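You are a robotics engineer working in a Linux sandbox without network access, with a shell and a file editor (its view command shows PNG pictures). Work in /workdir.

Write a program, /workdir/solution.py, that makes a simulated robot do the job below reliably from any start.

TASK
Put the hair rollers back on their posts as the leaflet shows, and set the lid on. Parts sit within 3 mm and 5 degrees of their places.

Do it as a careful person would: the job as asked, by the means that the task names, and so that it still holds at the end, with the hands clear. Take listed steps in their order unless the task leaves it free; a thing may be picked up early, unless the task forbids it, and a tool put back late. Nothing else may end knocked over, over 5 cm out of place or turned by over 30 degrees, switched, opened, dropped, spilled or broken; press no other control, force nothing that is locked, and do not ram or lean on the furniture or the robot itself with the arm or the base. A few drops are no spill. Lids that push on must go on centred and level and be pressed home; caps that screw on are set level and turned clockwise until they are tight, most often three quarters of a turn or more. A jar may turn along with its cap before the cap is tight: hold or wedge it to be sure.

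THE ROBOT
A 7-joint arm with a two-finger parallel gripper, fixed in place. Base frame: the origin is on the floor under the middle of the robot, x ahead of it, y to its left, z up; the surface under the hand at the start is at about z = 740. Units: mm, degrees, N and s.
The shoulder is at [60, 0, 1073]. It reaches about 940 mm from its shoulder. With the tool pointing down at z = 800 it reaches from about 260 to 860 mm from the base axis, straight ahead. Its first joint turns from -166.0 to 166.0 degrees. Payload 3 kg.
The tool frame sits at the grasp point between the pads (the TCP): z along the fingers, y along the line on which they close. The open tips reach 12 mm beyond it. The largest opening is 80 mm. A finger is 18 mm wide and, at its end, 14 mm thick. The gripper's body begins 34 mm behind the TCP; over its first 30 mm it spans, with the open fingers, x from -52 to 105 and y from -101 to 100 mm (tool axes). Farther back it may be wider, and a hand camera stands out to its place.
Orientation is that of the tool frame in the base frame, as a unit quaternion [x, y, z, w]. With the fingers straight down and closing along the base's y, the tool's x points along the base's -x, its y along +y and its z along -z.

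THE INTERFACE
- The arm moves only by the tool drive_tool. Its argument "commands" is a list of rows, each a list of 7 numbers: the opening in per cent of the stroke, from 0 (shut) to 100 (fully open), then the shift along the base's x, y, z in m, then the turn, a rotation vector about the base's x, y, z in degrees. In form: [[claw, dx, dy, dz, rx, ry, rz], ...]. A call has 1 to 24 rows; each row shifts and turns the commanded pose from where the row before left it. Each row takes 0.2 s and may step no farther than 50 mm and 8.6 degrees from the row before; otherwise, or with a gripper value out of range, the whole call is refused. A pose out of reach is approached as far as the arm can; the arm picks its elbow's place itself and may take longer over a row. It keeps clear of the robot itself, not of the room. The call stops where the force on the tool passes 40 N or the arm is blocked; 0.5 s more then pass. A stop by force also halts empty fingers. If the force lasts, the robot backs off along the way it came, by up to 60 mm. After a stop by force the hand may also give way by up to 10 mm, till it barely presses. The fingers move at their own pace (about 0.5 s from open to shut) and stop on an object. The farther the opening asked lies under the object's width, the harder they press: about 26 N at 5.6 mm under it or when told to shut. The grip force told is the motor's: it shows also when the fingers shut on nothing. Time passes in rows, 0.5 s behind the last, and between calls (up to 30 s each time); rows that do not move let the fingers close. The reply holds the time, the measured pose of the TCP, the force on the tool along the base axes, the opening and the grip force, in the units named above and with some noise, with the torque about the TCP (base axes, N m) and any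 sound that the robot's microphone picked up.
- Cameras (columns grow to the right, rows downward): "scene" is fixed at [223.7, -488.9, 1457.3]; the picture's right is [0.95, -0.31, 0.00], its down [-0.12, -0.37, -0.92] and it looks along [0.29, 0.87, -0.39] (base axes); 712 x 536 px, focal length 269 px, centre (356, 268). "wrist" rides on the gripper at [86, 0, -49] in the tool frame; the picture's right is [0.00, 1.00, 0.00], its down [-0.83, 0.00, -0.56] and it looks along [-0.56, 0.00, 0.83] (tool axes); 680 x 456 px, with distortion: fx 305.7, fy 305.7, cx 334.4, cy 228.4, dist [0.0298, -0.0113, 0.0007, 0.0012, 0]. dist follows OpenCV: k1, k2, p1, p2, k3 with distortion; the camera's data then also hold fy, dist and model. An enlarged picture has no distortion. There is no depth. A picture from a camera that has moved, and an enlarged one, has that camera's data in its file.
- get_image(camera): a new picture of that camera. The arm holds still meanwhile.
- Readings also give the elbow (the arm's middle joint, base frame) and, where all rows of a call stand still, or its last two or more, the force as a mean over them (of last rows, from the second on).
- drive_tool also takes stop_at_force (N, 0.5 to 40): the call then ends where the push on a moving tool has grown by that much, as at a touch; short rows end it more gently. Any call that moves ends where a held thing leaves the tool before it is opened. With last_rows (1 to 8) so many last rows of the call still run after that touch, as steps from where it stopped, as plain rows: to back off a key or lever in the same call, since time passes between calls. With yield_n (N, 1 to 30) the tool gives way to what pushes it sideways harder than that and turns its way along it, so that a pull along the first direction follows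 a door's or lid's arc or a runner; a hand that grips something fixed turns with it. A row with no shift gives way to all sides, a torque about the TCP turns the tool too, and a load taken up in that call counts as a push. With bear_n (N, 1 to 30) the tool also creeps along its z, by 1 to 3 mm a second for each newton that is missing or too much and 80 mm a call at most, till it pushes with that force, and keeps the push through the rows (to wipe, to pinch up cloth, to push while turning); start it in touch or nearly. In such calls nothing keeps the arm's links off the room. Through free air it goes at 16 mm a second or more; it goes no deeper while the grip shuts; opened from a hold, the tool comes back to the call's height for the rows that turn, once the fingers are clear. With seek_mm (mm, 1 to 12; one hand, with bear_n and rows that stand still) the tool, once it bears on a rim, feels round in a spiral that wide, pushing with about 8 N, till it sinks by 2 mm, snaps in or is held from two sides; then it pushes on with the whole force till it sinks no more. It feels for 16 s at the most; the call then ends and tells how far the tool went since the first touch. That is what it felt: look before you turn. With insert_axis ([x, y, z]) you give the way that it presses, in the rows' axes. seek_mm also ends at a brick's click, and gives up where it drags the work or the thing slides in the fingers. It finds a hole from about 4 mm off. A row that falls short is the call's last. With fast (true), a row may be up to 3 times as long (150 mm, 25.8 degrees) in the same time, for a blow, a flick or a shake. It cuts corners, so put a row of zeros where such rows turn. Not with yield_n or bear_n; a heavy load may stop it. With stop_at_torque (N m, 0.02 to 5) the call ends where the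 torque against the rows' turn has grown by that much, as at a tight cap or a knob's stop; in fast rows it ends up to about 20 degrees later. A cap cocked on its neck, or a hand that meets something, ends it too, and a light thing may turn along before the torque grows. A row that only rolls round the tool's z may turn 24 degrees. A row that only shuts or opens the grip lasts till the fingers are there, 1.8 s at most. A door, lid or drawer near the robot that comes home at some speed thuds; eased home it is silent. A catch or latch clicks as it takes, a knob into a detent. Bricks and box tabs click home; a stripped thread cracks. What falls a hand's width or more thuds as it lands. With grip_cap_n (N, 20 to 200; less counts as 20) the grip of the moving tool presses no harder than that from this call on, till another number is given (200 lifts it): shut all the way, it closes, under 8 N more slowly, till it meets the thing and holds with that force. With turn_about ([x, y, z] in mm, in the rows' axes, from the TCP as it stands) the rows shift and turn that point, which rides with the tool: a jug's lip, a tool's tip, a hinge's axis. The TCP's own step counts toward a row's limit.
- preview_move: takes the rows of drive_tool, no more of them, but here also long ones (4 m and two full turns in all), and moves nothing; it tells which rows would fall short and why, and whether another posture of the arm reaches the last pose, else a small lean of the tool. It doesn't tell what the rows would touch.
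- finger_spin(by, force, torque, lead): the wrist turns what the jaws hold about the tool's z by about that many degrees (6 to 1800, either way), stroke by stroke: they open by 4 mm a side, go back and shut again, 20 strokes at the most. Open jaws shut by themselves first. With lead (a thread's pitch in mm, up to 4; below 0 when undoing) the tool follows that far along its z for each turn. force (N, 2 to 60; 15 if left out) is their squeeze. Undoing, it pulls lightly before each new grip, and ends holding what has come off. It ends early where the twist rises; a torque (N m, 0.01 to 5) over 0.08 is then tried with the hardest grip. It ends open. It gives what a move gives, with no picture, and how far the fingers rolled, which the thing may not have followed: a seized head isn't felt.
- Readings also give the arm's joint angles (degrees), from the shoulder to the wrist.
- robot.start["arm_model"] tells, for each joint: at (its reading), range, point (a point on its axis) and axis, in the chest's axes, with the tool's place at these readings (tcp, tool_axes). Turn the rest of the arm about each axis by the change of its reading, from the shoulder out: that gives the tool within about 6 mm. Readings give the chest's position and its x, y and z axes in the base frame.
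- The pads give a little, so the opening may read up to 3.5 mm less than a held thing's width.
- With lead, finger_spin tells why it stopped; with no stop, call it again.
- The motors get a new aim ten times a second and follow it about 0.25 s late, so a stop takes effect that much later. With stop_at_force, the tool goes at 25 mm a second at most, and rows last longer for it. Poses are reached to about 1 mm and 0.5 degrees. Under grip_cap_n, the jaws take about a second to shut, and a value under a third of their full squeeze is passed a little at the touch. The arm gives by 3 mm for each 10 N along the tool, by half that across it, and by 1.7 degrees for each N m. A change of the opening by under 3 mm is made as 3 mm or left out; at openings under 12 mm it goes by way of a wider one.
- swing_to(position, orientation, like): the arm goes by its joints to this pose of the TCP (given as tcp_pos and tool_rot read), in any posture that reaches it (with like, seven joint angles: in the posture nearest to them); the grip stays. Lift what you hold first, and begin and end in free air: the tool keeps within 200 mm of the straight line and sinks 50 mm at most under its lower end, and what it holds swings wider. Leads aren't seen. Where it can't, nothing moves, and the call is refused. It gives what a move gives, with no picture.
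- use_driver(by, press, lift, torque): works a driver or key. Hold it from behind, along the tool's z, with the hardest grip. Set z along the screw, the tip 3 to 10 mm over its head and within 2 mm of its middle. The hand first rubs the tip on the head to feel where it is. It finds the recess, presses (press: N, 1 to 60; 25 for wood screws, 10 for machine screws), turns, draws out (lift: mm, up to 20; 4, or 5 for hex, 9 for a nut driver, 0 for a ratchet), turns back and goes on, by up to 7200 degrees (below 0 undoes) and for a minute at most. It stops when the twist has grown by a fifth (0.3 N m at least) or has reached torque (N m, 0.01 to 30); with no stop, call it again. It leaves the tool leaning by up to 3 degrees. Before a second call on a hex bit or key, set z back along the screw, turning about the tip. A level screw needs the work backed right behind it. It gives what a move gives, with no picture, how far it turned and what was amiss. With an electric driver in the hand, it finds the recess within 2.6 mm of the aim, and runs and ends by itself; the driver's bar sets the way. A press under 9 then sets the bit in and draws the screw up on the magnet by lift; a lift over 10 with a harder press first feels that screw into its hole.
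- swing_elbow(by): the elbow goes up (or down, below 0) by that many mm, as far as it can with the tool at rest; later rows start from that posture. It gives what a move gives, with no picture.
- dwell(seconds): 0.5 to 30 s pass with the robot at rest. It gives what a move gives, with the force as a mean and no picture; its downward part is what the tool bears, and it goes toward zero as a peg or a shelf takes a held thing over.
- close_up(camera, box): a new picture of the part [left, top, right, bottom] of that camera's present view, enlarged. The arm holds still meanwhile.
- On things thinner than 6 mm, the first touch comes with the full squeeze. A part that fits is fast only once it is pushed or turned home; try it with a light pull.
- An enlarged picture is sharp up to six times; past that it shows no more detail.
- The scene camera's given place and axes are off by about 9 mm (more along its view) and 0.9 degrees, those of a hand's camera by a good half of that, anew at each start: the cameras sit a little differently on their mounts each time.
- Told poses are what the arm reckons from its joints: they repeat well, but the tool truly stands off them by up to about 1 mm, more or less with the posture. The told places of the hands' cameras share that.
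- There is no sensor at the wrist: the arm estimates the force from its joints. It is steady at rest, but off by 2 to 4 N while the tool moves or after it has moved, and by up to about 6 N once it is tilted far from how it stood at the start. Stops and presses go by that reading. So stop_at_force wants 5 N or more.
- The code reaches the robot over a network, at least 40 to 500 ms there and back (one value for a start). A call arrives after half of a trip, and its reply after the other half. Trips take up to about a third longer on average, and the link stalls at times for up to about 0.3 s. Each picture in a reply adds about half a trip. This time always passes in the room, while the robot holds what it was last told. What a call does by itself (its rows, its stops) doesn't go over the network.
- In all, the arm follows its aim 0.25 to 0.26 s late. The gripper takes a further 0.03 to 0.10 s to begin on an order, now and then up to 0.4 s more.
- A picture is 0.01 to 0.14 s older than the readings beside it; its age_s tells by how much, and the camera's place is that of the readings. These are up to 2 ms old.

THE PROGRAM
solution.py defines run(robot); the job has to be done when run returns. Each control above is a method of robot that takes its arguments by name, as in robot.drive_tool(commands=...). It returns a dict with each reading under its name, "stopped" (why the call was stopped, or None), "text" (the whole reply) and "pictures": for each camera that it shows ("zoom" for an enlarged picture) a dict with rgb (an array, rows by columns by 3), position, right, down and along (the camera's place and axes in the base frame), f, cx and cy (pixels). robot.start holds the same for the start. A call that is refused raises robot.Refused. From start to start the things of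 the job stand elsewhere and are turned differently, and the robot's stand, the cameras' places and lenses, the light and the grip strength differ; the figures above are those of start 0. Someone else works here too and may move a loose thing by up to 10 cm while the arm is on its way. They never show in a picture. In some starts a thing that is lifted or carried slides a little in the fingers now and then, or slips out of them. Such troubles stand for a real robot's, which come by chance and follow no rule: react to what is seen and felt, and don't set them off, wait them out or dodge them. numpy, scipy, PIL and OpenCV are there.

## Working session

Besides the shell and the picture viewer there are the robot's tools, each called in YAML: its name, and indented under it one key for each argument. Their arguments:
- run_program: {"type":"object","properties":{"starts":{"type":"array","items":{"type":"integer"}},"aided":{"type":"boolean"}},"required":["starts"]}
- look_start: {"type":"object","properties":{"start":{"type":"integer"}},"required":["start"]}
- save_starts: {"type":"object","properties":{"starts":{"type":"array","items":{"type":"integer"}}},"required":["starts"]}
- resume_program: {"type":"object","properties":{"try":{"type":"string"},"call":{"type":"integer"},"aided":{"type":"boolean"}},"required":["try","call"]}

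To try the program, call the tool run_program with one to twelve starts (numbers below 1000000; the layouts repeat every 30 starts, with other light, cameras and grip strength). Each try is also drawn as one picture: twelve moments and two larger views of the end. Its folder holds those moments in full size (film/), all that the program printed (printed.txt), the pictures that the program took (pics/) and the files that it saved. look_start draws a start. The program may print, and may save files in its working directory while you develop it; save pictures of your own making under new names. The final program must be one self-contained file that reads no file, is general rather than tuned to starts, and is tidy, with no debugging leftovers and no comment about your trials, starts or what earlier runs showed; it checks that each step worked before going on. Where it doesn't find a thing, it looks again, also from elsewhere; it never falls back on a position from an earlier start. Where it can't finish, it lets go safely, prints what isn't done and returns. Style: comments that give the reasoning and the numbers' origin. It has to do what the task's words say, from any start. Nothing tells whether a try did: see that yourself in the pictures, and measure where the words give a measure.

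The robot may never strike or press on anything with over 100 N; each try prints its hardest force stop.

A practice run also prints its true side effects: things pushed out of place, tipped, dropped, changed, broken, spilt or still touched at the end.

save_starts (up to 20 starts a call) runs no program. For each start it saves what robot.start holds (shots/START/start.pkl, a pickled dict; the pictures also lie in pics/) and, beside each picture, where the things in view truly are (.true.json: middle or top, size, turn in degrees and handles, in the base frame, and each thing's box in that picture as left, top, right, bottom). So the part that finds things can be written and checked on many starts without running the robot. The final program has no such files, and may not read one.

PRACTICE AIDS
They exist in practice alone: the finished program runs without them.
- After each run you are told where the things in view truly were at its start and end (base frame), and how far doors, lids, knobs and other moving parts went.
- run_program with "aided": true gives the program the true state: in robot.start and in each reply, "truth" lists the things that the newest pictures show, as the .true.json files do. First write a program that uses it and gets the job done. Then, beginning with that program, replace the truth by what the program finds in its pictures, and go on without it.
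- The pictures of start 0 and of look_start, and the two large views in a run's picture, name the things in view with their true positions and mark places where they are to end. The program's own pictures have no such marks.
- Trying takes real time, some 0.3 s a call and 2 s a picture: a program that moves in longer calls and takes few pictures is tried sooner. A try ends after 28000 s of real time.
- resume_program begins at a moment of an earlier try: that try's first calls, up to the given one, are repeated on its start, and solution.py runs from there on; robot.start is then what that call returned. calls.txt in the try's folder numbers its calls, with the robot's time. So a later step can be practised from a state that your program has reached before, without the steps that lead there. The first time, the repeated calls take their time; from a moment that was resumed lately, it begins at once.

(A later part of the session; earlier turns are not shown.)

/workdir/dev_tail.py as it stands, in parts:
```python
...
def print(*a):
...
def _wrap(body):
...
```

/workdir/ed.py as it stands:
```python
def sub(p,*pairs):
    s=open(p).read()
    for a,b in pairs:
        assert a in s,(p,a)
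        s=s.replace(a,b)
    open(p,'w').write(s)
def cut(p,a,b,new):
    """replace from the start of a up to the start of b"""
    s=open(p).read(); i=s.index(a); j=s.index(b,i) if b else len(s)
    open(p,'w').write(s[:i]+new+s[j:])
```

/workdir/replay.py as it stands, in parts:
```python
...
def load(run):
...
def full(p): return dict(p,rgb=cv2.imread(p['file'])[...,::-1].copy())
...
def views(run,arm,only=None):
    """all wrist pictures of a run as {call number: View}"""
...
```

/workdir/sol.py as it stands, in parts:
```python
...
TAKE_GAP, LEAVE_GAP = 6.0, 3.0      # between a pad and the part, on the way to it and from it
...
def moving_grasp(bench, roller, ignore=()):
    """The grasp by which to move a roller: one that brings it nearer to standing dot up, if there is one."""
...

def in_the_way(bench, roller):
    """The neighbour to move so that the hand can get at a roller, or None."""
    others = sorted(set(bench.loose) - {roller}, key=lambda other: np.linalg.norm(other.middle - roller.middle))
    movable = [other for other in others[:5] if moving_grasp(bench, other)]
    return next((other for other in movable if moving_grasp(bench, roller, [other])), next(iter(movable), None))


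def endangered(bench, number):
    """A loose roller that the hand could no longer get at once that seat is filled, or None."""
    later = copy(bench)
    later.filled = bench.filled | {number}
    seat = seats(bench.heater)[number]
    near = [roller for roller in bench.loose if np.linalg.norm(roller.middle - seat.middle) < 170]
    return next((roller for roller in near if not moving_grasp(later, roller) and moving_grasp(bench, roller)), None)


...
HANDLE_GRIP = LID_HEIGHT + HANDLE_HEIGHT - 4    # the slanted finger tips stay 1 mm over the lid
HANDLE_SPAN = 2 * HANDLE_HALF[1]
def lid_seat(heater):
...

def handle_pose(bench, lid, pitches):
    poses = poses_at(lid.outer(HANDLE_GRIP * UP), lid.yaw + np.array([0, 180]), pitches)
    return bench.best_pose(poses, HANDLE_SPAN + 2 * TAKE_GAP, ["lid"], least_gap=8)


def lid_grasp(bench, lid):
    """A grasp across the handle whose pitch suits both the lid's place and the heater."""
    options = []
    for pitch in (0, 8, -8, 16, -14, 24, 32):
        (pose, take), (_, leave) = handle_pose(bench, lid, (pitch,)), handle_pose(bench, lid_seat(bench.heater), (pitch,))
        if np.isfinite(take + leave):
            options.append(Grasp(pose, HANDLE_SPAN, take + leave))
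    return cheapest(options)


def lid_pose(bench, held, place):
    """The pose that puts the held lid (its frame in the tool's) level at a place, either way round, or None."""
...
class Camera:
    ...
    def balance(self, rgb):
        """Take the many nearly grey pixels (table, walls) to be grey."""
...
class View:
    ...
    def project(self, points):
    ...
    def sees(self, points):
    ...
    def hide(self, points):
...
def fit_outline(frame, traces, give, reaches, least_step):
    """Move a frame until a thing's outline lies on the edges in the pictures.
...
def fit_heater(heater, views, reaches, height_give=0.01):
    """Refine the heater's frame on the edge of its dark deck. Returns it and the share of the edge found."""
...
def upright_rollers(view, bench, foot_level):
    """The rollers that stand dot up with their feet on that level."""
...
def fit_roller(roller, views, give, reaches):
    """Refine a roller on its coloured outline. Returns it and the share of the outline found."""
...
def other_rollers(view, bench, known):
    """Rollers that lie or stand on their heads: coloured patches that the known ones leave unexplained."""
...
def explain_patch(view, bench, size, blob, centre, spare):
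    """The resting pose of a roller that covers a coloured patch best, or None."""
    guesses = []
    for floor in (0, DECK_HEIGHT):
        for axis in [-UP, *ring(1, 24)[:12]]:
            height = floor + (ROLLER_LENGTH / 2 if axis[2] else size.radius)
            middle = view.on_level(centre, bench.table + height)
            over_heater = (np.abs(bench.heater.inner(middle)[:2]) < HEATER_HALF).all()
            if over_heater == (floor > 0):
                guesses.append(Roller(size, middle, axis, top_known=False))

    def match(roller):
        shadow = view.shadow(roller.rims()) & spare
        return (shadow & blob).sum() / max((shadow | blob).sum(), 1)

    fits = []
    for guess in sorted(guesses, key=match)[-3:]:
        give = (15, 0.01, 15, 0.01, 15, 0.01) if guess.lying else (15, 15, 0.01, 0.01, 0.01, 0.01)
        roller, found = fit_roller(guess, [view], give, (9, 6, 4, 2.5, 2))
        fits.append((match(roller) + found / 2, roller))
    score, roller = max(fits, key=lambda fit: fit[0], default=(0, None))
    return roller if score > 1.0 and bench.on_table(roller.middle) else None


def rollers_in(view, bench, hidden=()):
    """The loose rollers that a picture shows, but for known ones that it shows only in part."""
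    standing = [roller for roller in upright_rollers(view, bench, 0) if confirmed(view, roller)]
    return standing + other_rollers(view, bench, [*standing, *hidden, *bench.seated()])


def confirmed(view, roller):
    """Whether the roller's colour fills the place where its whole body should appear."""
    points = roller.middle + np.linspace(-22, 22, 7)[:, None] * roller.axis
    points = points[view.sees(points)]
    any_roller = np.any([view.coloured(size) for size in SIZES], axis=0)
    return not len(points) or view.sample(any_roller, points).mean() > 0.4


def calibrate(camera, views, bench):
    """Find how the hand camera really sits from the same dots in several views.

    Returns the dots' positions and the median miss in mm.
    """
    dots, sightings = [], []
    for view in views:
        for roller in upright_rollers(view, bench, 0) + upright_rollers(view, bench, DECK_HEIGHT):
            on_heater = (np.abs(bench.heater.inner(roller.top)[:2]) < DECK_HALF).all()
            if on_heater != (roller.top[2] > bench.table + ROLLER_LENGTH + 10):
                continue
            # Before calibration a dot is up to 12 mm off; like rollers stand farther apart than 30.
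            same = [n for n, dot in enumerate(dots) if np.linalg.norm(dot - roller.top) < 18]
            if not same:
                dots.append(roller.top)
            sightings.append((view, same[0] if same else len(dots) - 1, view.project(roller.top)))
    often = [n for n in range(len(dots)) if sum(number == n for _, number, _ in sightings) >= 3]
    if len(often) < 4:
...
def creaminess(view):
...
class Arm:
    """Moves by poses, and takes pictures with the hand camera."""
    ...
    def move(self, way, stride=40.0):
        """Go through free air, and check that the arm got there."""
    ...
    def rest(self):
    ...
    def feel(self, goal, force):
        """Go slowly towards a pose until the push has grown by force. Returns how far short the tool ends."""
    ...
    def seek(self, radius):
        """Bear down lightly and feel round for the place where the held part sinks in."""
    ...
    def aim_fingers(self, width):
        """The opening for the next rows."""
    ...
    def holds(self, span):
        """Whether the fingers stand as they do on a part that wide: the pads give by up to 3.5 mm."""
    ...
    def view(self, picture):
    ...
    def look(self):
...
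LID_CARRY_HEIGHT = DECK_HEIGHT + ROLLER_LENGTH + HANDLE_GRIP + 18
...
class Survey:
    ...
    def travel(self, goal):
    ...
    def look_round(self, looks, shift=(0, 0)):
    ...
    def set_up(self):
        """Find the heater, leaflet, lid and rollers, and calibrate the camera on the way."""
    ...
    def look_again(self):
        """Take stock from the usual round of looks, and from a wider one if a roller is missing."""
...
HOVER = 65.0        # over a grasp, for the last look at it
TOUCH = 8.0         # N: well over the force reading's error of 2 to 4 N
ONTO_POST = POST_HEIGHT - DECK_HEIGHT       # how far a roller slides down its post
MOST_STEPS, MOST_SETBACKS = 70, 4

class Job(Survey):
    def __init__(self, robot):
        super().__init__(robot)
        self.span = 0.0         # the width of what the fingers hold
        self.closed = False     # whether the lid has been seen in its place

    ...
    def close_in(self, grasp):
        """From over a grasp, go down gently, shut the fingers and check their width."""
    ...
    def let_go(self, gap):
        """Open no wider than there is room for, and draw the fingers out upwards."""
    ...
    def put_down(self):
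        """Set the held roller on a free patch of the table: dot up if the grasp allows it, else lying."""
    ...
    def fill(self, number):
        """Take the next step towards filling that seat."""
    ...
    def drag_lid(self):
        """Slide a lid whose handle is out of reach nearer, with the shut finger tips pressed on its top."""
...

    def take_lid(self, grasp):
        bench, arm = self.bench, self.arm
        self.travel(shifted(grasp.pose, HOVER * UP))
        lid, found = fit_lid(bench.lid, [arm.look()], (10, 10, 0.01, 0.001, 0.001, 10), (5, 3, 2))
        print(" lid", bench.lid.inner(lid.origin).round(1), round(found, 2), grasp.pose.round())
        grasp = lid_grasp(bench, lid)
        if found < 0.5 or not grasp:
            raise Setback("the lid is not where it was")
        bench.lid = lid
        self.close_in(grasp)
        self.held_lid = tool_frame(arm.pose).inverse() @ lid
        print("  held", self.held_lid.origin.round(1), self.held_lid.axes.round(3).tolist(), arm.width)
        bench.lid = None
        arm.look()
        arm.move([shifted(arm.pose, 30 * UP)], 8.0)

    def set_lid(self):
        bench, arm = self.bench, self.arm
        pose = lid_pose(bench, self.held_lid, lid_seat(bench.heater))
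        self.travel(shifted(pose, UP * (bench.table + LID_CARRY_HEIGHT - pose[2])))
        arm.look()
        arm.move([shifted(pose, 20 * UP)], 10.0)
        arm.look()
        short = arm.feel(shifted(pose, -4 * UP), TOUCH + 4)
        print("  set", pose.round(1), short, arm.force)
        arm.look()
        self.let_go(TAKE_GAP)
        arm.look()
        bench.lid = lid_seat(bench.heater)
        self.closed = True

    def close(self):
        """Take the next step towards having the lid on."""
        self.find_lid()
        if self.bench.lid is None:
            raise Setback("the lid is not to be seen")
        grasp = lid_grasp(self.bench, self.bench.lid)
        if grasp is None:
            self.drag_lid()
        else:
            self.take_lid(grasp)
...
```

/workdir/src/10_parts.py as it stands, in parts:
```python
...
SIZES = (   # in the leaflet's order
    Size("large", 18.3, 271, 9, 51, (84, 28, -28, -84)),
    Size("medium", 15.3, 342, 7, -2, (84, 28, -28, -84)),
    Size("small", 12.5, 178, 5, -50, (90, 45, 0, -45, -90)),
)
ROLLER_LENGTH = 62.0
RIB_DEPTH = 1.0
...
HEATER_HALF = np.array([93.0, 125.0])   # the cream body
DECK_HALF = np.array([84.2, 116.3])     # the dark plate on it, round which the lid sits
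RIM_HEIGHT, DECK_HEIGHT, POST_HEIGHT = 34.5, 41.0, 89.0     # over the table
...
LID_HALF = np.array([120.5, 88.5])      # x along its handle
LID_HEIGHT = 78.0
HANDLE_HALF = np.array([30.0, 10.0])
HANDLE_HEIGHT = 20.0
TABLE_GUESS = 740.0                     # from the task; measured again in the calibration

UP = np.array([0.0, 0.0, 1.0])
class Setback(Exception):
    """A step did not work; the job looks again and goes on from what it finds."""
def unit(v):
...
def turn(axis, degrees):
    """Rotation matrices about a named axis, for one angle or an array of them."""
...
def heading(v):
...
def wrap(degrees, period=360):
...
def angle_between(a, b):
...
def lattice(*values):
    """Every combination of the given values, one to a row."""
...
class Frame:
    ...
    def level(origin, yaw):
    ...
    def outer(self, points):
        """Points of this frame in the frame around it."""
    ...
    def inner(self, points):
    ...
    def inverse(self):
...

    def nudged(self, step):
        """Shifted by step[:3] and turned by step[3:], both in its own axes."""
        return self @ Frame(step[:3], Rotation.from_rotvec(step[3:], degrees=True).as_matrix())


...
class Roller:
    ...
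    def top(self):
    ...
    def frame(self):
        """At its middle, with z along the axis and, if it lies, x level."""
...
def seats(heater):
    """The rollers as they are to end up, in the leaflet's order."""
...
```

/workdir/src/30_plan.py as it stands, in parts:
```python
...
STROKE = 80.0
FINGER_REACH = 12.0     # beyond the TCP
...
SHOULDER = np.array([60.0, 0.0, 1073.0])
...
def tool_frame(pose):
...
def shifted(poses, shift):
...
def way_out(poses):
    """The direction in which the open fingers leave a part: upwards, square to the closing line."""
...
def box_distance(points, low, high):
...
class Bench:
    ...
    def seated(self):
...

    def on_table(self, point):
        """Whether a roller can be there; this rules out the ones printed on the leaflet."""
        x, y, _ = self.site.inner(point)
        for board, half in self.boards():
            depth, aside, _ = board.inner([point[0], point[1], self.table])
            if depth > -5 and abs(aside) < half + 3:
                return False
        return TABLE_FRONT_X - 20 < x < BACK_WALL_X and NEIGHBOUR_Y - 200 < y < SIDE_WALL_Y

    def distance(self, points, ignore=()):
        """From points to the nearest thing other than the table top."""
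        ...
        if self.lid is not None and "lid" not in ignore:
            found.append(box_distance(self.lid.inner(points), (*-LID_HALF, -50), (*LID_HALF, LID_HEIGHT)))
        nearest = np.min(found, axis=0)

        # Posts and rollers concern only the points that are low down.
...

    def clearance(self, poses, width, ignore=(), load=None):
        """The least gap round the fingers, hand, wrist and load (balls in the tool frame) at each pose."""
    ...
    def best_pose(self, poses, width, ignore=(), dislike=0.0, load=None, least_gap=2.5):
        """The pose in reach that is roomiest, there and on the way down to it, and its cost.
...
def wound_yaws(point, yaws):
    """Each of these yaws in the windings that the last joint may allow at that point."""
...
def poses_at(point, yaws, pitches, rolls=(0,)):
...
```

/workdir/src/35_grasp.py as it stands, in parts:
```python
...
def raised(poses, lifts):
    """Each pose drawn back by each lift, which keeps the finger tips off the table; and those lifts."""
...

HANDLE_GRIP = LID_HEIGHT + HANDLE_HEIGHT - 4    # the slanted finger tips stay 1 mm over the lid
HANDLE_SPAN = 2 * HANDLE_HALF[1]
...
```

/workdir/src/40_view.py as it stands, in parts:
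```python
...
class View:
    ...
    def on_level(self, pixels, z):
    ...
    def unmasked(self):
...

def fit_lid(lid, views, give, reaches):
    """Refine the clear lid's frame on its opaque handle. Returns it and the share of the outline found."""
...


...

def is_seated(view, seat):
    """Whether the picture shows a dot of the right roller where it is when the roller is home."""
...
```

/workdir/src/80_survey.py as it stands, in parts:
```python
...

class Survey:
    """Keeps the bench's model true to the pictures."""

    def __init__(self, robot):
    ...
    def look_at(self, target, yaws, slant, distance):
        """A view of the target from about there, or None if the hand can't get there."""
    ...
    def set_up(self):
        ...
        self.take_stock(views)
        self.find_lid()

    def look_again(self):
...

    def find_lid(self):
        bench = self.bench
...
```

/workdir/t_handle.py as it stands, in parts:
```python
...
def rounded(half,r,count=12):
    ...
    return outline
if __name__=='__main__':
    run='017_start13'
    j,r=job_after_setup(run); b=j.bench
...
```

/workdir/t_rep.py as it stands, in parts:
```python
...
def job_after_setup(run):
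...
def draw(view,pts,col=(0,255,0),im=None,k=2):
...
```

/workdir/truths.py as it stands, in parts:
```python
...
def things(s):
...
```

```bash
cd /workdir; cat > t_handle2.py <<'EOF'
from t_handle import *
run='017_start13'
j,r=job_after_setup(run); b=j.bench
V=replay.views(run,j.arm,{39,43,46,48,50,53,55,57,59})
O=rounded(np.array([30.2,10,11]),4.5)
H=Frame.level([631.45,566.62,b.table+86],3.8)
def rep(n,f,k): print(n,f.origin.round(1),Rotation.from_matrix(f.axes).as_euler('ZXY',degrees=True).round(2),round(k,2))
f,k=fit_outline(H,[(V[39],creaminess(V[39]),O)],(10,10,.01,.001,.001,10),(5,3,2,1.5),10); rep(39,f,k)
held=V[43].tool.inverse()@H
ims=[]
for n in (43,46,48,50):
    v=V[n]; v.open[:]=1
    for s in (-1,1): v.hide(v.tool.outer(lattice((-11,11),(s*9,s*26),(-11,13))))
    g=v.tool@held
    f,k=fit_outline(g,[(v,creaminess(v),O)],(10,1,10,.3,10,3),(3,2,1.5,1,1),10); rep(n,f,k); rep('  tool',v.tool,0); rep('  in tool',g.inverse()@f,k)
    ims.append(draw(v,f.outer(O(f.inner(v.frame.origin))[0]),k=4)[900:1750,1100:1600])
S=lid_seat(b.heater)@Frame.level([0,0,86],0); rep('seat',S,0)
for ns in ((53,),(53,55),(55,57),(55,57,59),(53,55,57,59)):
    f,k=fit_outline(S,[(V[n],creaminess(V[n]),O) for n in ns],(10,10,10,3,3,10),(5,3,2,1.5),10); rep(ns,f,k)
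cv2.imwrite('v/a.png',np.hstack(ims))
EOF
python3 t_handle2.py
```

```text
posts [np.float32(9.9), np.float32(4.1)] [634.2 330.2 741.1] [-3.31  2.75 -1.59  0.11  0.47 -0.04] 0.06902839087422166
39 [631.  566.2 827.1] [ 3.9 -0.  -0. ] 0.83
43 [635.  566.8 825.8] [ 4.06 -0.01 -1.82] 0.74
  tool [631.1 567.1 836.1] [  3.53   0.06 172.23] 0
  in tool [ 3.5 -0.1 -1.3] [ 0.26 -0.01 -1.82] 0.74
46 [632.7 330.2 946. ] [89.92  0.09 -0.46] 0.92
  tool [632.3 330.9 955.9] [ 90.23   0.15 172.09] 0
  in tool [-1.1  0.1 -0.9] [-0.58  0.   -0.31] 0.92
48 [634.2 329.7 879.9] [89.86  0.08 -0.73] 0.88
  tool [633.8 330.4 889.8] [ 90.18   0.13 172.09] 0
  in tool [-1.1  0.1 -0.9] [-0.58  0.   -0.58] 0.88
50 [635.8 329.7 863.7] [89.63 -0.02 -1.41] 0.84
  tool [635.5 330.4 873.3] [ 90.     0.03 172.12] 0
  in tool [-1.   0.1 -0.6] [-0.64  0.01 -1.3 ] 0.84
seat [634.2 330.2 861.6] [90.02  0.   -0.  ] 0
(53,) [635.1 330.6 862.3] [90.15  0.22  0.55] 1.0
(53, 55) [635.1 330.8 861.9] [90.24  0.46  0.06] 0.85
(55, 57) [636.1 330.6 860.9] [86.92  0.12  1.82] 0.76
(55, 57, 59) [635.5 330.8 861.6] [89.69  0.43  0.28] 0.78
(53, 55, 57, 59) [635.3 330.8 861.7] [89.79 -0.2   0.23] 0.85
```

View /workdir/v/a.png

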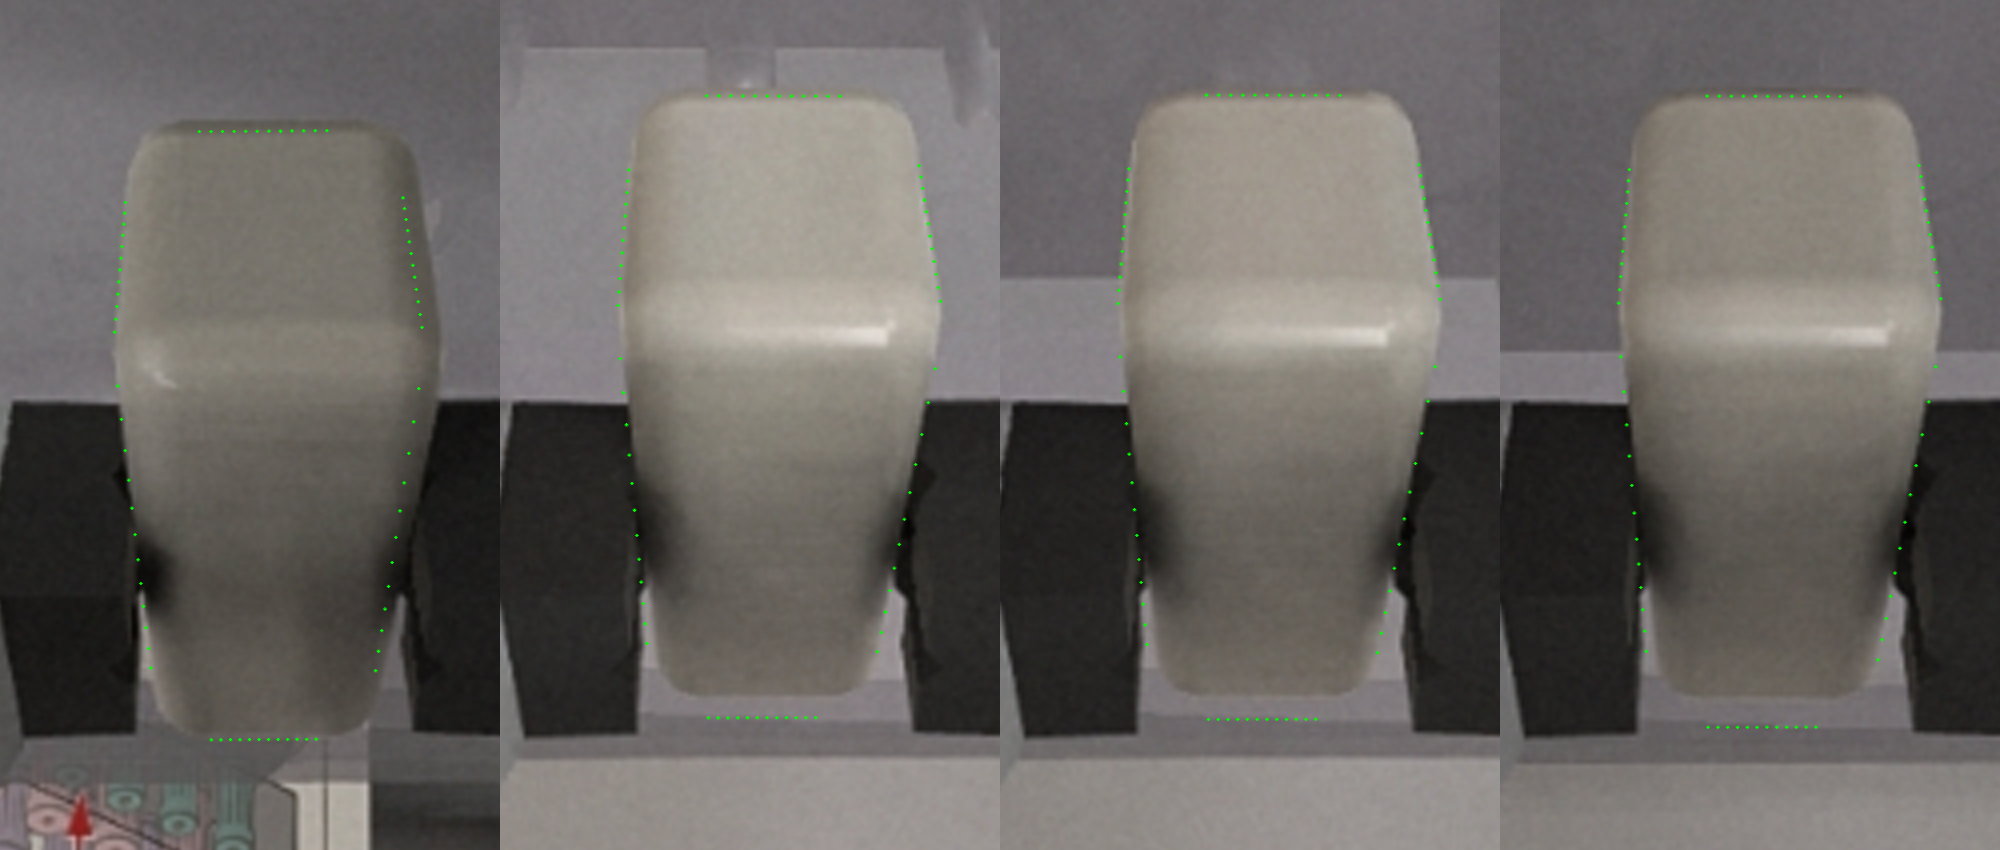

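```bash
cd /workdir; ls shots | wc -l; cat > t_lidcol.py <<'EOF'
from t_handle import *
import pickle,os
from truths import things
ims=[]
for s in sorted(map(int,os.listdir('shots'))):
    st=pickle.load(open(f'shots/{s}/start.pkl','rb'))
    class R: start=st
    arm=Arm(R); arm.camera.balance(st['pictures']['wrist']['rgb']); v=arm.view(st['pictures']['wrist'])
    L=[t for t in things(s) if 'lid' in t['name']]
    if not L: continue
    p=np.array([*L[0]['centre'][:2],826.])
    if not v.sees(p+lattice((-40,40),(-20,20),(0,))).all(): continue
    c=v.project(p).astype(int); sl=np.s_[max(c[1]-50,0):c[1]+50,max(c[0]-40,0):c[0]+40]
    y=(v.rgb[...,0]+v.rgb[...,1])/2-v.rgb[...,2]
    a=v.rgb[sl]; 
    if a.shape[:2]!=(100,80): continue
    ims.append(np.vstack([np.clip(a[...,::-1],0,255),np.clip(np.dstack([y[sl]*5+100]*3),0,255)]).astype(np.uint8))
    yb=cv2.GaussianBlur(y[sl],(0,0),1.2)
    print(s,'lid',np.median(yb).round(1),'hi',np.percentile(yb,97).round(1),'noise',np.std((y[sl]-yb)[:20,:20]).round(1),end=' | ')
n=(len(ims)+1)//2; ims+=[ims[0]*0]*(2*n-len(ims))
cv2.imwrite('v/a.png',cv2.resize(np.vstack([np.hstack(ims[:n]),np.hstack(ims[n:])]),None,fx=1.6,fy=1.6))
EOF
python3 t_lidcol.py
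```

```text
30
0 lid -0.8 hi 20.6 noise 0.6 | 2 lid 0.1 hi 18.2 noise 1.0 | 9 lid 1.9 hi 18.3 noise 0.6 | 10 lid 0.4 hi 17.8 noise 0.4 | 11 lid -0.3 hi 16.8 noise 0.6 | 13 lid 0.2 hi 16.5 noise 0.8 | 16 lid -0.8 hi 19.7 noise 0.7 | 18 lid 1.1 hi 18.7 noise 0.6 | 19 lid -0.8 hi 19.6 noise 1.1 | 
```

View /workdir/v/a.png

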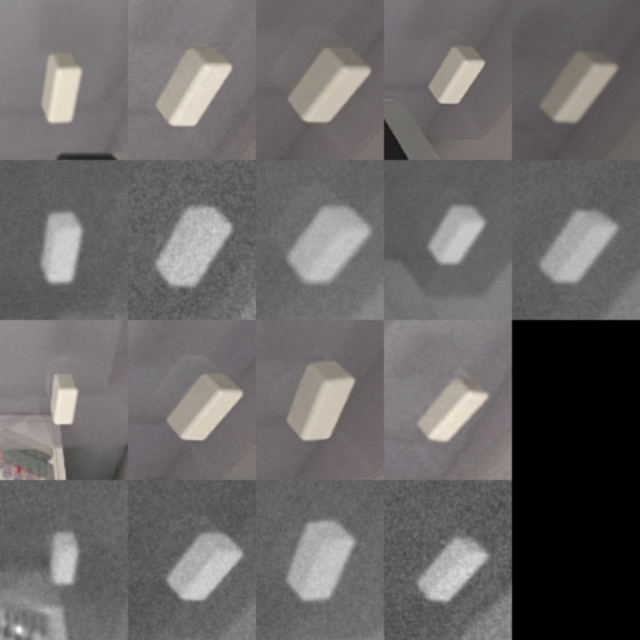

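```bash
cd /workdir; cat > /tmp/e2.py <<'EOF'
from ed import *
sub('src/10_parts.py',('''LID_HEIGHT = 78.0
HANDLE_HALF = np.array([30.0, 10.0])
HANDLE_HEIGHT = 20.0
''','''LID_HEIGHT = 77.0
HANDLE_HALF = np.array([30.2, 10.0, 11.0])
HANDLE_ROUNDING = 4.5
HANDLE_LEVEL = 86.0                     # of its middle, over the lid's lower edge
'''),
('''    def nudged(self, step):''','''    def raised(self, by):
        """Shifted along its own z."""
        return Frame(self.outer(by * UP), self.axes)

    def nudged(self, step):'''))
sub('src/30_plan.py',('''            found.append(box_distance(self.lid.inner(points), (*-LID_HALF, -50), (*LID_HALF, LID_HEIGHT)))
''','''            found.append(box_distance(self.lid.inner(points), (*-LID_HALF, -50), (*LID_HALF, LID_HEIGHT)))
            found.append(box_distance(self.lid.raised(HANDLE_LEVEL).inner(points), -HANDLE_HALF, HANDLE_HALF))
'''))
cut('src/40_view.py','def fit_lid(','def is_seated(','''def yellowness(view):
    """In light and shade alike this is about 18 on the lid's handle and 0 on the lid round it."""
    return view.rgb[..., :2].mean(2) - view.rgb[..., 2]


def handle_outline(eye):
    """The outline of a rounded block: those edges of its core that the sight lines graze, moved out."""
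    core, points, tangents, sides = HANDLE_HALF - HANDLE_ROUNDING, [], [], []
    for along in np.eye(3):
        for a, b in lattice((-1, 1), (-1, 1)):
            side = a * np.roll(along, 1) + b * np.roll(along, 2)
            edge = core * (side + np.linspace(-0.85, 0.85, 12)[:, None] * along)
            out = unit(np.cross(edge[0] - eye, along))
            out *= np.sign(out @ side)
            if (out * side >= 0).all():
                points.append(edge + HANDLE_ROUNDING * out)
                tangents.append(np.tile(along, (12, 1)))
                sides.append(np.tile(out, (12, 1)))
    return np.vstack(points), np.vstack(tangents), np.vstack(sides)


def fit_lid(lid, views, give, reaches):
    """Refine the clear lid's frame on its opaque handle. Returns it and the share of the outline found."""
    traces = [(view, yellowness(view), handle_outline) for view in views]
    handle, found = fit_outline(lid.raised(HANDLE_LEVEL), traces, give, reaches, 5)
    return handle.raised(-HANDLE_LEVEL), found


def spot_lid(view, bench):
    """Roughly where one picture shows the lid, taking it to be level, or None."""
    yellow = cv2.GaussianBlur(yellowness(view), (0, 0), 1) * (view.saturation < 0.35) * view.open
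    corners = lattice(*((HANDLE_HALF - 1.3)[:, None] * [-1, 1])) + HANDLE_LEVEL * UP

    def match(lid, blob):
        shadow = view.shadow(lid.outer(corners))
        return (shadow & blob).sum() / (shadow | blob).sum()

    best, found = 0.72, None
    for least in (8, 12):
        mask = cv2.morphologyEx(np.uint8(yellow > least), cv2.MORPH_OPEN, np.ones((5, 5)))
        count, labels, stats, centres = cv2.connectedComponentsWithStats(mask)
        # It stands on the table or the heater, or has come to rest on the rollers.
        for label, floor in lattice(np.arange(1, count), np.arange(0, 106, 17.5)):
            label = int(label)
            middle = view.on_level(centres[label], bench.table + floor + HANDLE_LEVEL)
            area = stats[label, cv2.CC_STAT_AREA] * (np.linalg.norm(middle - view.frame.origin) / view.focal[0]) ** 2
            if 900 < area < 2800 and bench.on_table(middle):    # a long face is 1200 mm2, and the others add to that
                blob = labels == label
                for yaw in range(0, 180, 10):
                    lid = Frame.level(middle - HANDLE_LEVEL * UP, yaw)
                    if match(lid, blob) > best:
                        best, found = match(lid, blob), lid
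    return found


def measure_lid(views, bench):
    """The lid's frame, however it is tilted, from pictures taken from several sides; or None."""
    sightings = [(view, lid) for view in views for lid in [spot_lid(view, bench)] if lid]
    if len(sightings) < 2:
        return None
    eyes = np.array([view.frame.origin for view, _ in sightings])
    rays = unit(np.array([lid.outer(HANDLE_LEVEL * UP) for _, lid in sightings]) - eyes)
    middle = least_squares(lambda point: np.cross(point - eyes, rays).ravel(), eyes[0] + 200 * rays[0]).x
    handle = Frame(middle, sightings[0][1].axes)
    guesses = [handle.nudged(np.r_[0, 0, 0, tilt]).raised(-HANDLE_LEVEL) for tilt in lattice((0, -20, 20), (0, -15, 15), (0,))]
    fits = [fit_lid(guess, views, (10, 10, 10, 5, 10, 10), (6, 4, 3, 2, 1.5, 1.2)) for guess in guesses]
    lid, found = max(fits, key=lambda fit: fit[1] + 0.5 * fit[0].axes[2, 2])
    # So narrow a handle shows a tilt only to a few degrees; a smaller one is taken to be none.
    if angle_between(lid.axes[:, 2], UP) < 6:
        level = Frame.level(lid.outer(HANDLE_LEVEL * UP) - HANDLE_LEVEL * UP, lid.yaw)
        lid, found = fit_lid(level, views, (10, 10, 10, 1e-3, 1e-3, 10), (2, 1.5, 1.2))
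    return lid if found > 0.5 else None


''')
cut('src/80_survey.py','    def find_lid(self):',None,'''    def spot_lid(self):
        """Look for the lid, first where it was last. Returns the view that shows it, or None."""
        bench = self.bench
        places = [] if bench.lid is None else [bench.lid.origin]
        for place in places + list(bench.site.outer([(x, y, 0) for x, y in LID_LOOKS])):
            view = self.look_at(place + HANDLE_LEVEL * UP, bench.site.yaw, 25, 290)
            lid = view and spot_lid(view, bench)
            if lid:
                bench.lid = lid
                return view
        return None

    def measure_lid(self):
        bench = self.bench
        if self.spot_lid() is None:
            raise Setback("the lid is not to be seen")
        handle, views = bench.lid.outer(HANDLE_LEVEL * UP), []
        towards = heading(handle - SHOULDER)
        for yaw, slant in ((0, 10), (-50, 40), (50, 40), (0, 45), (100, 25)):
            views += filter(None, [self.look_at(handle, towards + yaw, slant, 200)])
            lid = measure_lid(views, bench) if len(views) >= 3 else None
            if lid:
                bench.lid = lid
                return
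        raise Setback("the lid's handle does not fit the pictures")


''')
sub('src/80_survey.py',('''        self.find_lid()
''','''        self.spot_lid()
'''),('''

class Survey:''','''LID_LOOKS = ((-70, 240), (60, 240), (0, 0), (-190, 200), (-200, -50), (60, -250))


class Survey:'''))
sub('src/35_grasp.py',('HANDLE_GRIP = LID_HEIGHT + HANDLE_HEIGHT - 4    # the slanted finger tips stay 1 mm over the lid','HANDLE_GRIP = LID_HEIGHT + 16     # even slanted, the finger tips stay 1 mm over the lid'))
EOF
python3 /tmp/e2.py; ./build.sh dev; cat > t_handle2.py <<'EOF'
from t_rep import *
import time
Job.spot_lid=lambda s:None
def rep(n,f,k=0): print(n,f and (f.origin.round(1),Rotation.from_matrix(f.axes).as_euler('ZXY',degrees=True).round(2),round(k,2)))
if __name__=='__main__':
    run='017_start13'
    j,r=job_after_setup(run); b=j.bench
    V=replay.views(run,j.arm,{4,6,8,19,21,24,27,30,33,37,39,43,46,48,50,53,55,57,59})
    for n,v in V.items(): t=time.time(); rep(n,spot_lid(v,b),time.time()-t)
    for ns in ((21,24,27),(21,27,30),(24,30,33),(53,55,57),(55,57,59)): rep(ns,measure_lid([V[n] for n in ns],b))
    L=measure_lid([V[n] for n in (21,27,30)],b)
    held=V[43].tool.inverse()@L
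    for give in ((10,.5,10,.1,10,.3),(10,.5,10,.1,.2,.3)):
      for n in (43,46,48,50):
        v=V[n].unmasked(); g=v.tool@held
        f,k=fit_lid(g,[v],give,(6,4,3,2,1.5,1)); rep(n,g.inverse()@f,k)
EOF
python3 t_handle2.py
```

```text
posts [np.float32(9.9), np.float32(4.1)] [634.2 330.2 741.1] [-3.31  2.75 -1.59  0.11  0.47 -0.04] 0.06902839087422166
4 None
6 None
8 None
19 (array([630.3, 566.5, 741.1]), array([-0.,  0.,  0.]), 0.13)
21 (array([626.9, 566.3, 741.1]), array([-0.,  0.,  0.]), 0.08)
24 (array([626.1, 565.6, 741.1]), array([-0.,  0.,  0.]), 0.08)
27 (array([629.1, 564.8, 741.1]), array([-0.,  0.,  0.]), 0.05)
30 (array([630.2, 565.9, 741.1]), array([-0.,  0.,  0.]), 0.08)
33 (array([633.1, 566.7, 741.1]), array([-0.,  0.,  0.]), 0.09)
37 (array([630.2, 566.6, 741.1]), array([-0.,  0.,  0.]), 0.14)
39 (array([625.4, 565.9, 741.1]), array([-0.,  0.,  0.]), 0.1)
43 None
46 None
48 None
50 None
53 (array([635.4, 326.3, 776.1]), array([90.,  0.,  0.]), 0.07)
55 (array([636.5, 330.3, 776.1]), array([90.,  0.,  0.]), 0.12)
57 (array([635.4, 332.8, 776.1]), array([90.,  0.,  0.]), 0.17)
59 (array([635.6, 327.3, 776.1]), array([90.,  0.,  0.]), 0.11)
(21, 24, 27) (array([631.3, 566.6, 740.7]), array([ 4.33,  0.  , -0.  ]), 0)
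(21, 27, 30) (array([631.5, 566.7, 740.7]), array([ 3.85, -0.  , -0.  ]), 0)
(24, 30, 33) (array([631.4, 566.2, 741. ]), array([3.86, 0.  , 0.  ]), 0)
(53, 55, 57) (array([635.1, 330.9, 775.5]), array([90.18,  0.  , -0.  ]), 0)
(55, 57, 59) (array([635.4, 330.6, 775.2]), array([89.74, -0.  ,  0.  ]), 0)
43 (array([-0.8,  0.2,  0.9]), array([-0.02, -0.  ,  0.35]), np.float64(0.81))
46 (array([-1.5,  0.3, -1.9]), array([-0.04, -0.  ,  0.49]), np.float64(0.88))
48 (array([-1.1,  0.3, -1.9]), array([-0.03, -0.  ,  0.33]), np.float64(0.92))
50 (array([-0.9,  0.3, -1.9]), array([-0.04, -0.  ,  0.21]), np.float64(0.89))
43 (array([0. , 0.2, 0.6]), array([-0.03, -0.  ,  0.  ]), np.float64(0.81))
46 (array([-0.4,  0.3, -2.1]), array([-0.04, -0.  ,  0.01]), np.float64(0.92))
48 (array([-0.4,  0.3, -2.1]), array([-0.03, -0.  ,  0.  ]), np.float64(0.92))
50 (array([-0.5,  0.3, -1.9]), array([-0.04, -0.  ,  0.  ]), np.float64(0.92))
```

```bash
cd /workdir; cat > /tmp/e3.py <<'EOF'
from ed import *
cut('src/40_view.py','def rollers_in(','def confirmed(','''def standing_rollers(view, bench):
    """The loose rollers that stand dot up, on the table or the deck.

    A sight line to a dot crosses both levels. Where both would do, the outline's size decides.
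    """
    found = []
    for low in upright_rollers(view, bench, 0):
        high = Roller(low.size, view.on_level(view.project(low.top), low.top[2] + DECK_HEIGHT) - UP * ROLLER_LENGTH / 2, UP)
        if any(np.linalg.norm(high.middle - seat.middle) < 8 for seat in bench.seated()):
            continue
        options = [roller for roller in (low, high) if bench.over_heater(roller.middle) == (roller is high)]
        if len(options) == 2:
            options = [max(options, key=lambda roller: fit_roller(roller, [view], np.full(6, 0.1), (2.5,))[1])]
        found += [roller for roller in options if confirmed(view, roller)]
    return found


def rollers_in(view, bench, hidden=()):
    """The loose rollers that a picture shows, but for known ones that it shows only in part."""
    standing = standing_rollers(view, bench)
    return standing + other_rollers(view, bench, [*standing, *hidden, *bench.seated()])


''')
sub('src/40_view.py',('''            over_heater = (np.abs(bench.heater.inner(middle)[:2]) < HEATER_HALF).all()
            if over_heater == (floor > 0):''','''            if bench.over_heater(middle) == (floor > 0):'''),
('''            on_heater = (np.abs(bench.heater.inner(roller.top)[:2]) < DECK_HALF).all()
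            if on_heater != (roller''','''            if bench.over_heater(roller.top) != (roller'''))
sub('src/30_plan.py',('''    def on_table(self, point):''','''    def over_heater(self, point):
        return (np.abs(self.heater.inner(point)[:2]) < HEATER_HALF).all()

    def on_table(self, point):'''))
cut('src/35_grasp.py','def in_the_way(','def endangered(','''def in_the_way(bench, roller):
    """The loose neighbour to move so that the hand can get at a roller, or None if that won't help."""
    others = [other for other in bench.loose if other is not roller]
    grasp = moving_grasp(bench, roller, others)
    if grasp is None:
        return None
    way = shifted([grasp.pose] * 3, np.outer((0, 12, 30), way_out(grasp.pose)))

    def gap(other):
        return bench.clearance(way, grasp.span + 2 * TAKE_GAP, set(bench.loose) - {other}).min()

    return next((other for other in sorted(others, key=gap)[:4] if moving_grasp(bench, other)), None)


''')
cut('src/35_grasp.py','def handle_pose(','def lid_grasp(','''def handle_pose(bench, lid, pitch):
    """The better of the two ways round to grip the handle at that pitch, and its cost."""
    poses = []
    for way_round in (0, 180):
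        axes = lid.axes @ turn("z", way_round) @ turn("y", pitch)
        yaw, roll, slant = Rotation.from_matrix(axes).as_euler("ZXY", degrees=True)
        poses.append(poses_at(lid.outer(HANDLE_GRIP * UP), [yaw], (slant,), (roll,)))
    return bench.best_pose(np.vstack(poses), HANDLE_SPAN + 2 * TAKE_GAP, ["lid"], least_gap=8)


''')
sub('src/35_grasp.py',('handle_pose(bench, lid, (pitch,)), handle_pose(bench, lid_seat(bench.heater), (pitch,))','handle_pose(bench, lid, pitch), handle_pose(bench, lid_seat(bench.heater), pitch)'),
('''def handle_pose(''','''def is_home(lid, heater):
    """Whether the lid sits round the deck. With one side on the deck, its middle would be 3 mm higher."""
    seat = lid_seat(heater)
    x, y, z = seat.inner(lid.origin)
    return np.hypot(x, y) < 3 and abs(z) < 1.6 and abs(wrap(lid.yaw - seat.yaw, 180)) < 3 and lid.axes[2, 2] > 0.999


def handle_pose('''))
cut('src/85_job.py','    def take_lid(',None,'''    def take_lid(self, grasp):
        """Grip and lift the lid. False if it is no longer where it was."""
        bench, arm = self.bench, self.arm
        self.travel(shifted(grasp.pose, HOVER * way_out(grasp.pose)))
        lid, found = fit_lid(bench.lid, [arm.look()], (10, 10, 0.01, 1e-3, 1e-3, 0.3), (5, 3, 2, 1.5))
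        print(" lid", bench.lid.inner(lid.origin).round(1), round(found, 2), grasp.pose.round())
        grasp = found > 0.5 and lid_grasp(bench, lid)
        if not grasp:
            return False
        self.close_in(grasp)
        self.held_lid, bench.lid = tool_frame(arm.pose).inverse() @ lid, None
        arm.move([shifted(arm.pose, 30 * UP)], 8.0)
        return True

    def check_lid(self):
        """Look at the handle in the fingers, where it may have slid. Returns the view."""
        view = self.arm.look()
        if not self.arm.holds(self.span):
            raise Setback("the lid has slipped out of the fingers")
        lid, found = fit_lid(view.tool @ self.held_lid, [view.unmasked()], (10, 1, 10, 0.05, 1, 0.2), (7, 5, 3, 2, 1.5, 1))
        step = (view.tool @ self.held_lid).inverse() @ lid
        print("  in hand", step.origin.round(1), Rotation.from_matrix(step.axes).as_rotvec(degrees=True).round(1), round(found, 2))
        if found > 0.5:
            self.held_lid = view.tool.inverse() @ lid
        return view

    def set_lid(self):
        """Lower the held lid round the rollers, press it home and let go."""
        bench, arm = self.bench, self.arm

        def seated_pose():
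            pose = lid_pose(bench, self.held_lid, lid_seat(bench.heater))
            if pose is None:
                raise Setback("the hand has no room over the heater")
            return pose

        self.travel(shifted(seated_pose(), (LID_CARRY_HEIGHT - HANDLE_GRIP - RIM_HEIGHT) * UP))
        # The last look is taken just before the lid's edge gets to the deck.
        for height in (DECK_HEIGHT - RIM_HEIGHT + 8, -3):
            view = self.check_lid()
            heater, found = fit_heater(bench.heater, [view], (4, 3, 2))
            print("  heater", bench.heater.inner(heater.origin).round(1), round(found, 2))
            pose = seated_pose()
            arm.move([np.r_[pose[:2], arm.pose[2], pose[3:]]])
            over = arm.feel(shifted(pose, height * UP), TOUCH + 4) + height
        print("  set", pose.round(1), round(over, 1), (arm.pose - pose).round(1), arm.force)
        if 2 < over < 9 and arm.holds(self.span):       # an edge stands on the deck
            arm.seek(5)
            print("  sought", (arm.pose - pose).round(1))
        bench.lid = tool_frame(arm.pose) @ self.held_lid
        self.let_go(TAKE_GAP)

    def close(self):
        """Take the next step towards having the lid on."""
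        bench = self.bench
        self.measure_lid()
        off = lid_seat(bench.heater).inverse() @ bench.lid
        print(" lid at", off.origin.round(1), Rotation.from_matrix(off.axes).as_euler("ZXY", degrees=True).round(1))
        self.closed = is_home(bench.lid, bench.heater)
        if not self.closed:
            grasp = lid_grasp(bench, bench.lid)
            if grasp is None:
                self.drag_lid()
            elif self.take_lid(grasp):
                self.set_lid()

    # ----- the whole

    def check_seats(self):
        """Before the lid goes on, see that every roller is still home."""
        bench = self.bench
        views = self.look_round(((0, 0, 0, 10, 260), (0, 0, 50, 25, 260)))
        self.checked = all(any(is_seated(view, seat) for view in views) for seat in seats(bench.heater))
        if not self.checked:
            raise Setback("a roller is not seen on its post")

    def empty_hand(self):
        """Put down what the fingers still hold, and draw them out of wherever they are."""
        bench, arm = self.bench, self.arm
        arm.rest()
        if self.held and arm.holds(self.span):
            self.put_down()
        elif self.held_lid and arm.holds(self.span):
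            self.set_lid()
        elif arm.claw < 100:
            if self.held_lid:       # it is somewhere under the hand
                bench.lid = Frame.level([*arm.pose[:2], bench.table + RIM_HEIGHT], arm.pose[3])
            self.span = arm.width
            self.let_go(LEAVE_GAP)

    def work(self):
        """Go on step by step. After a setback, find out afresh where everything is."""
        setbacks, unsure = 0, False
        for _ in range(MOST_STEPS):
            try:
                if unsure:
                    self.empty_hand()
                    if not self.checked:
                        self.look_again()
                    unsure = False
                empty = sorted(set(range(ROLLER_COUNT)) - self.bench.filled)
                if empty:
                    self.fill(empty[0])
                elif not self.checked:
                    self.check_seats()
                else:
                    self.close()
            except (Setback, self.robot.Refused) as setback:
                print("Setback:", setback)
                setbacks, unsure = setbacks + 1, True
            if self.closed or setbacks >= MOST_SETBACKS:
                return

    def withdraw(self):
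        """Leave with empty fingers. What they still hold is first lowered until it rests on something."""
        bench, arm = self.bench, self.arm
        if arm.holds(self.span):
            arm.feel(np.r_[arm.pose[:2], bench.table + FINGER_REACH, arm.pose[3:]], TOUCH)
            self.let_go(LEAVE_GAP)
        arm.aim_fingers(STROKE)
        self.travel(np.r_[bench.site.outer([-250, 0, 300]), wound_yaws(bench.site.origin, [bench.site.yaw])[0], 0, 0])

    def report(self):
        filled = len(self.bench.filled) if self.bench else 0
        if filled < ROLLER_COUNT:
            print(f"Not done: {ROLLER_COUNT - filled} of the rollers are not on their posts.")
        print("Done: the rollers are on their posts and the lid is on." if self.closed else "Not done: the lid is not on.")


def run(robot):
    np.set_printoptions(suppress=True)
    job = Job(robot)
    for stages in ((job.set_up, job.work), (job.withdraw,)):
        try:
            for stage in stages:
                stage()
        except (Setback, robot.Refused) as setback:
            print("Setback:", setback)
        if job.bench is None:
            break
    job.report()
''')
sub('src/85_job.py',('''        self.closed = False ''','''        self.checked = False    # whether all rollers have been seen on their posts
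        self.closed = False '''),('MOST_STEPS, MOST_SETBACKS = 70, 4','MOST_STEPS, MOST_SETBACKS = 70, 7'))
sub('src/10_parts.py',('ROLLER_LENGTH = 62.0','ROLLER_COUNT = sum(len(size.row_y) for size in SIZES)\nROLLER_LENGTH = 62.0'))
sub('src/80_survey.py',('>= 13:','>= ROLLER_COUNT:'))
EOF
python3 /tmp/e3.py
cat > dev_probe.py <<'EOF'
def _probe(robot):
    np.set_printoptions(suppress=True)
    job=Job(robot); job.set_up(); b=job.bench; arm=job.arm
    for _ in range(5):
        try: job.close()
        except Setback as e: print('Setback',e); job.empty_hand()
        if job.closed: break
    job.withdraw()
    _bi.print([l for l in _OUT if 'lid at' in l][-1:])
run=_wrap(_probe)
EOF
./build.sh dev dev_probe.py; python3 -c "import sol"; grep -n "def drag_lid" -A22 sol.py | head -5; nproc
```

```text
1806:    def drag_lid(self):
1807-        """Slide a lid whose handle is out of reach nearer, with the shut finger tips pressed on its top."""
1808-        bench, arm = self.bench, self.arm
1809-        plan = lid_drag(bench)
1810-        if plan is None:
2
```

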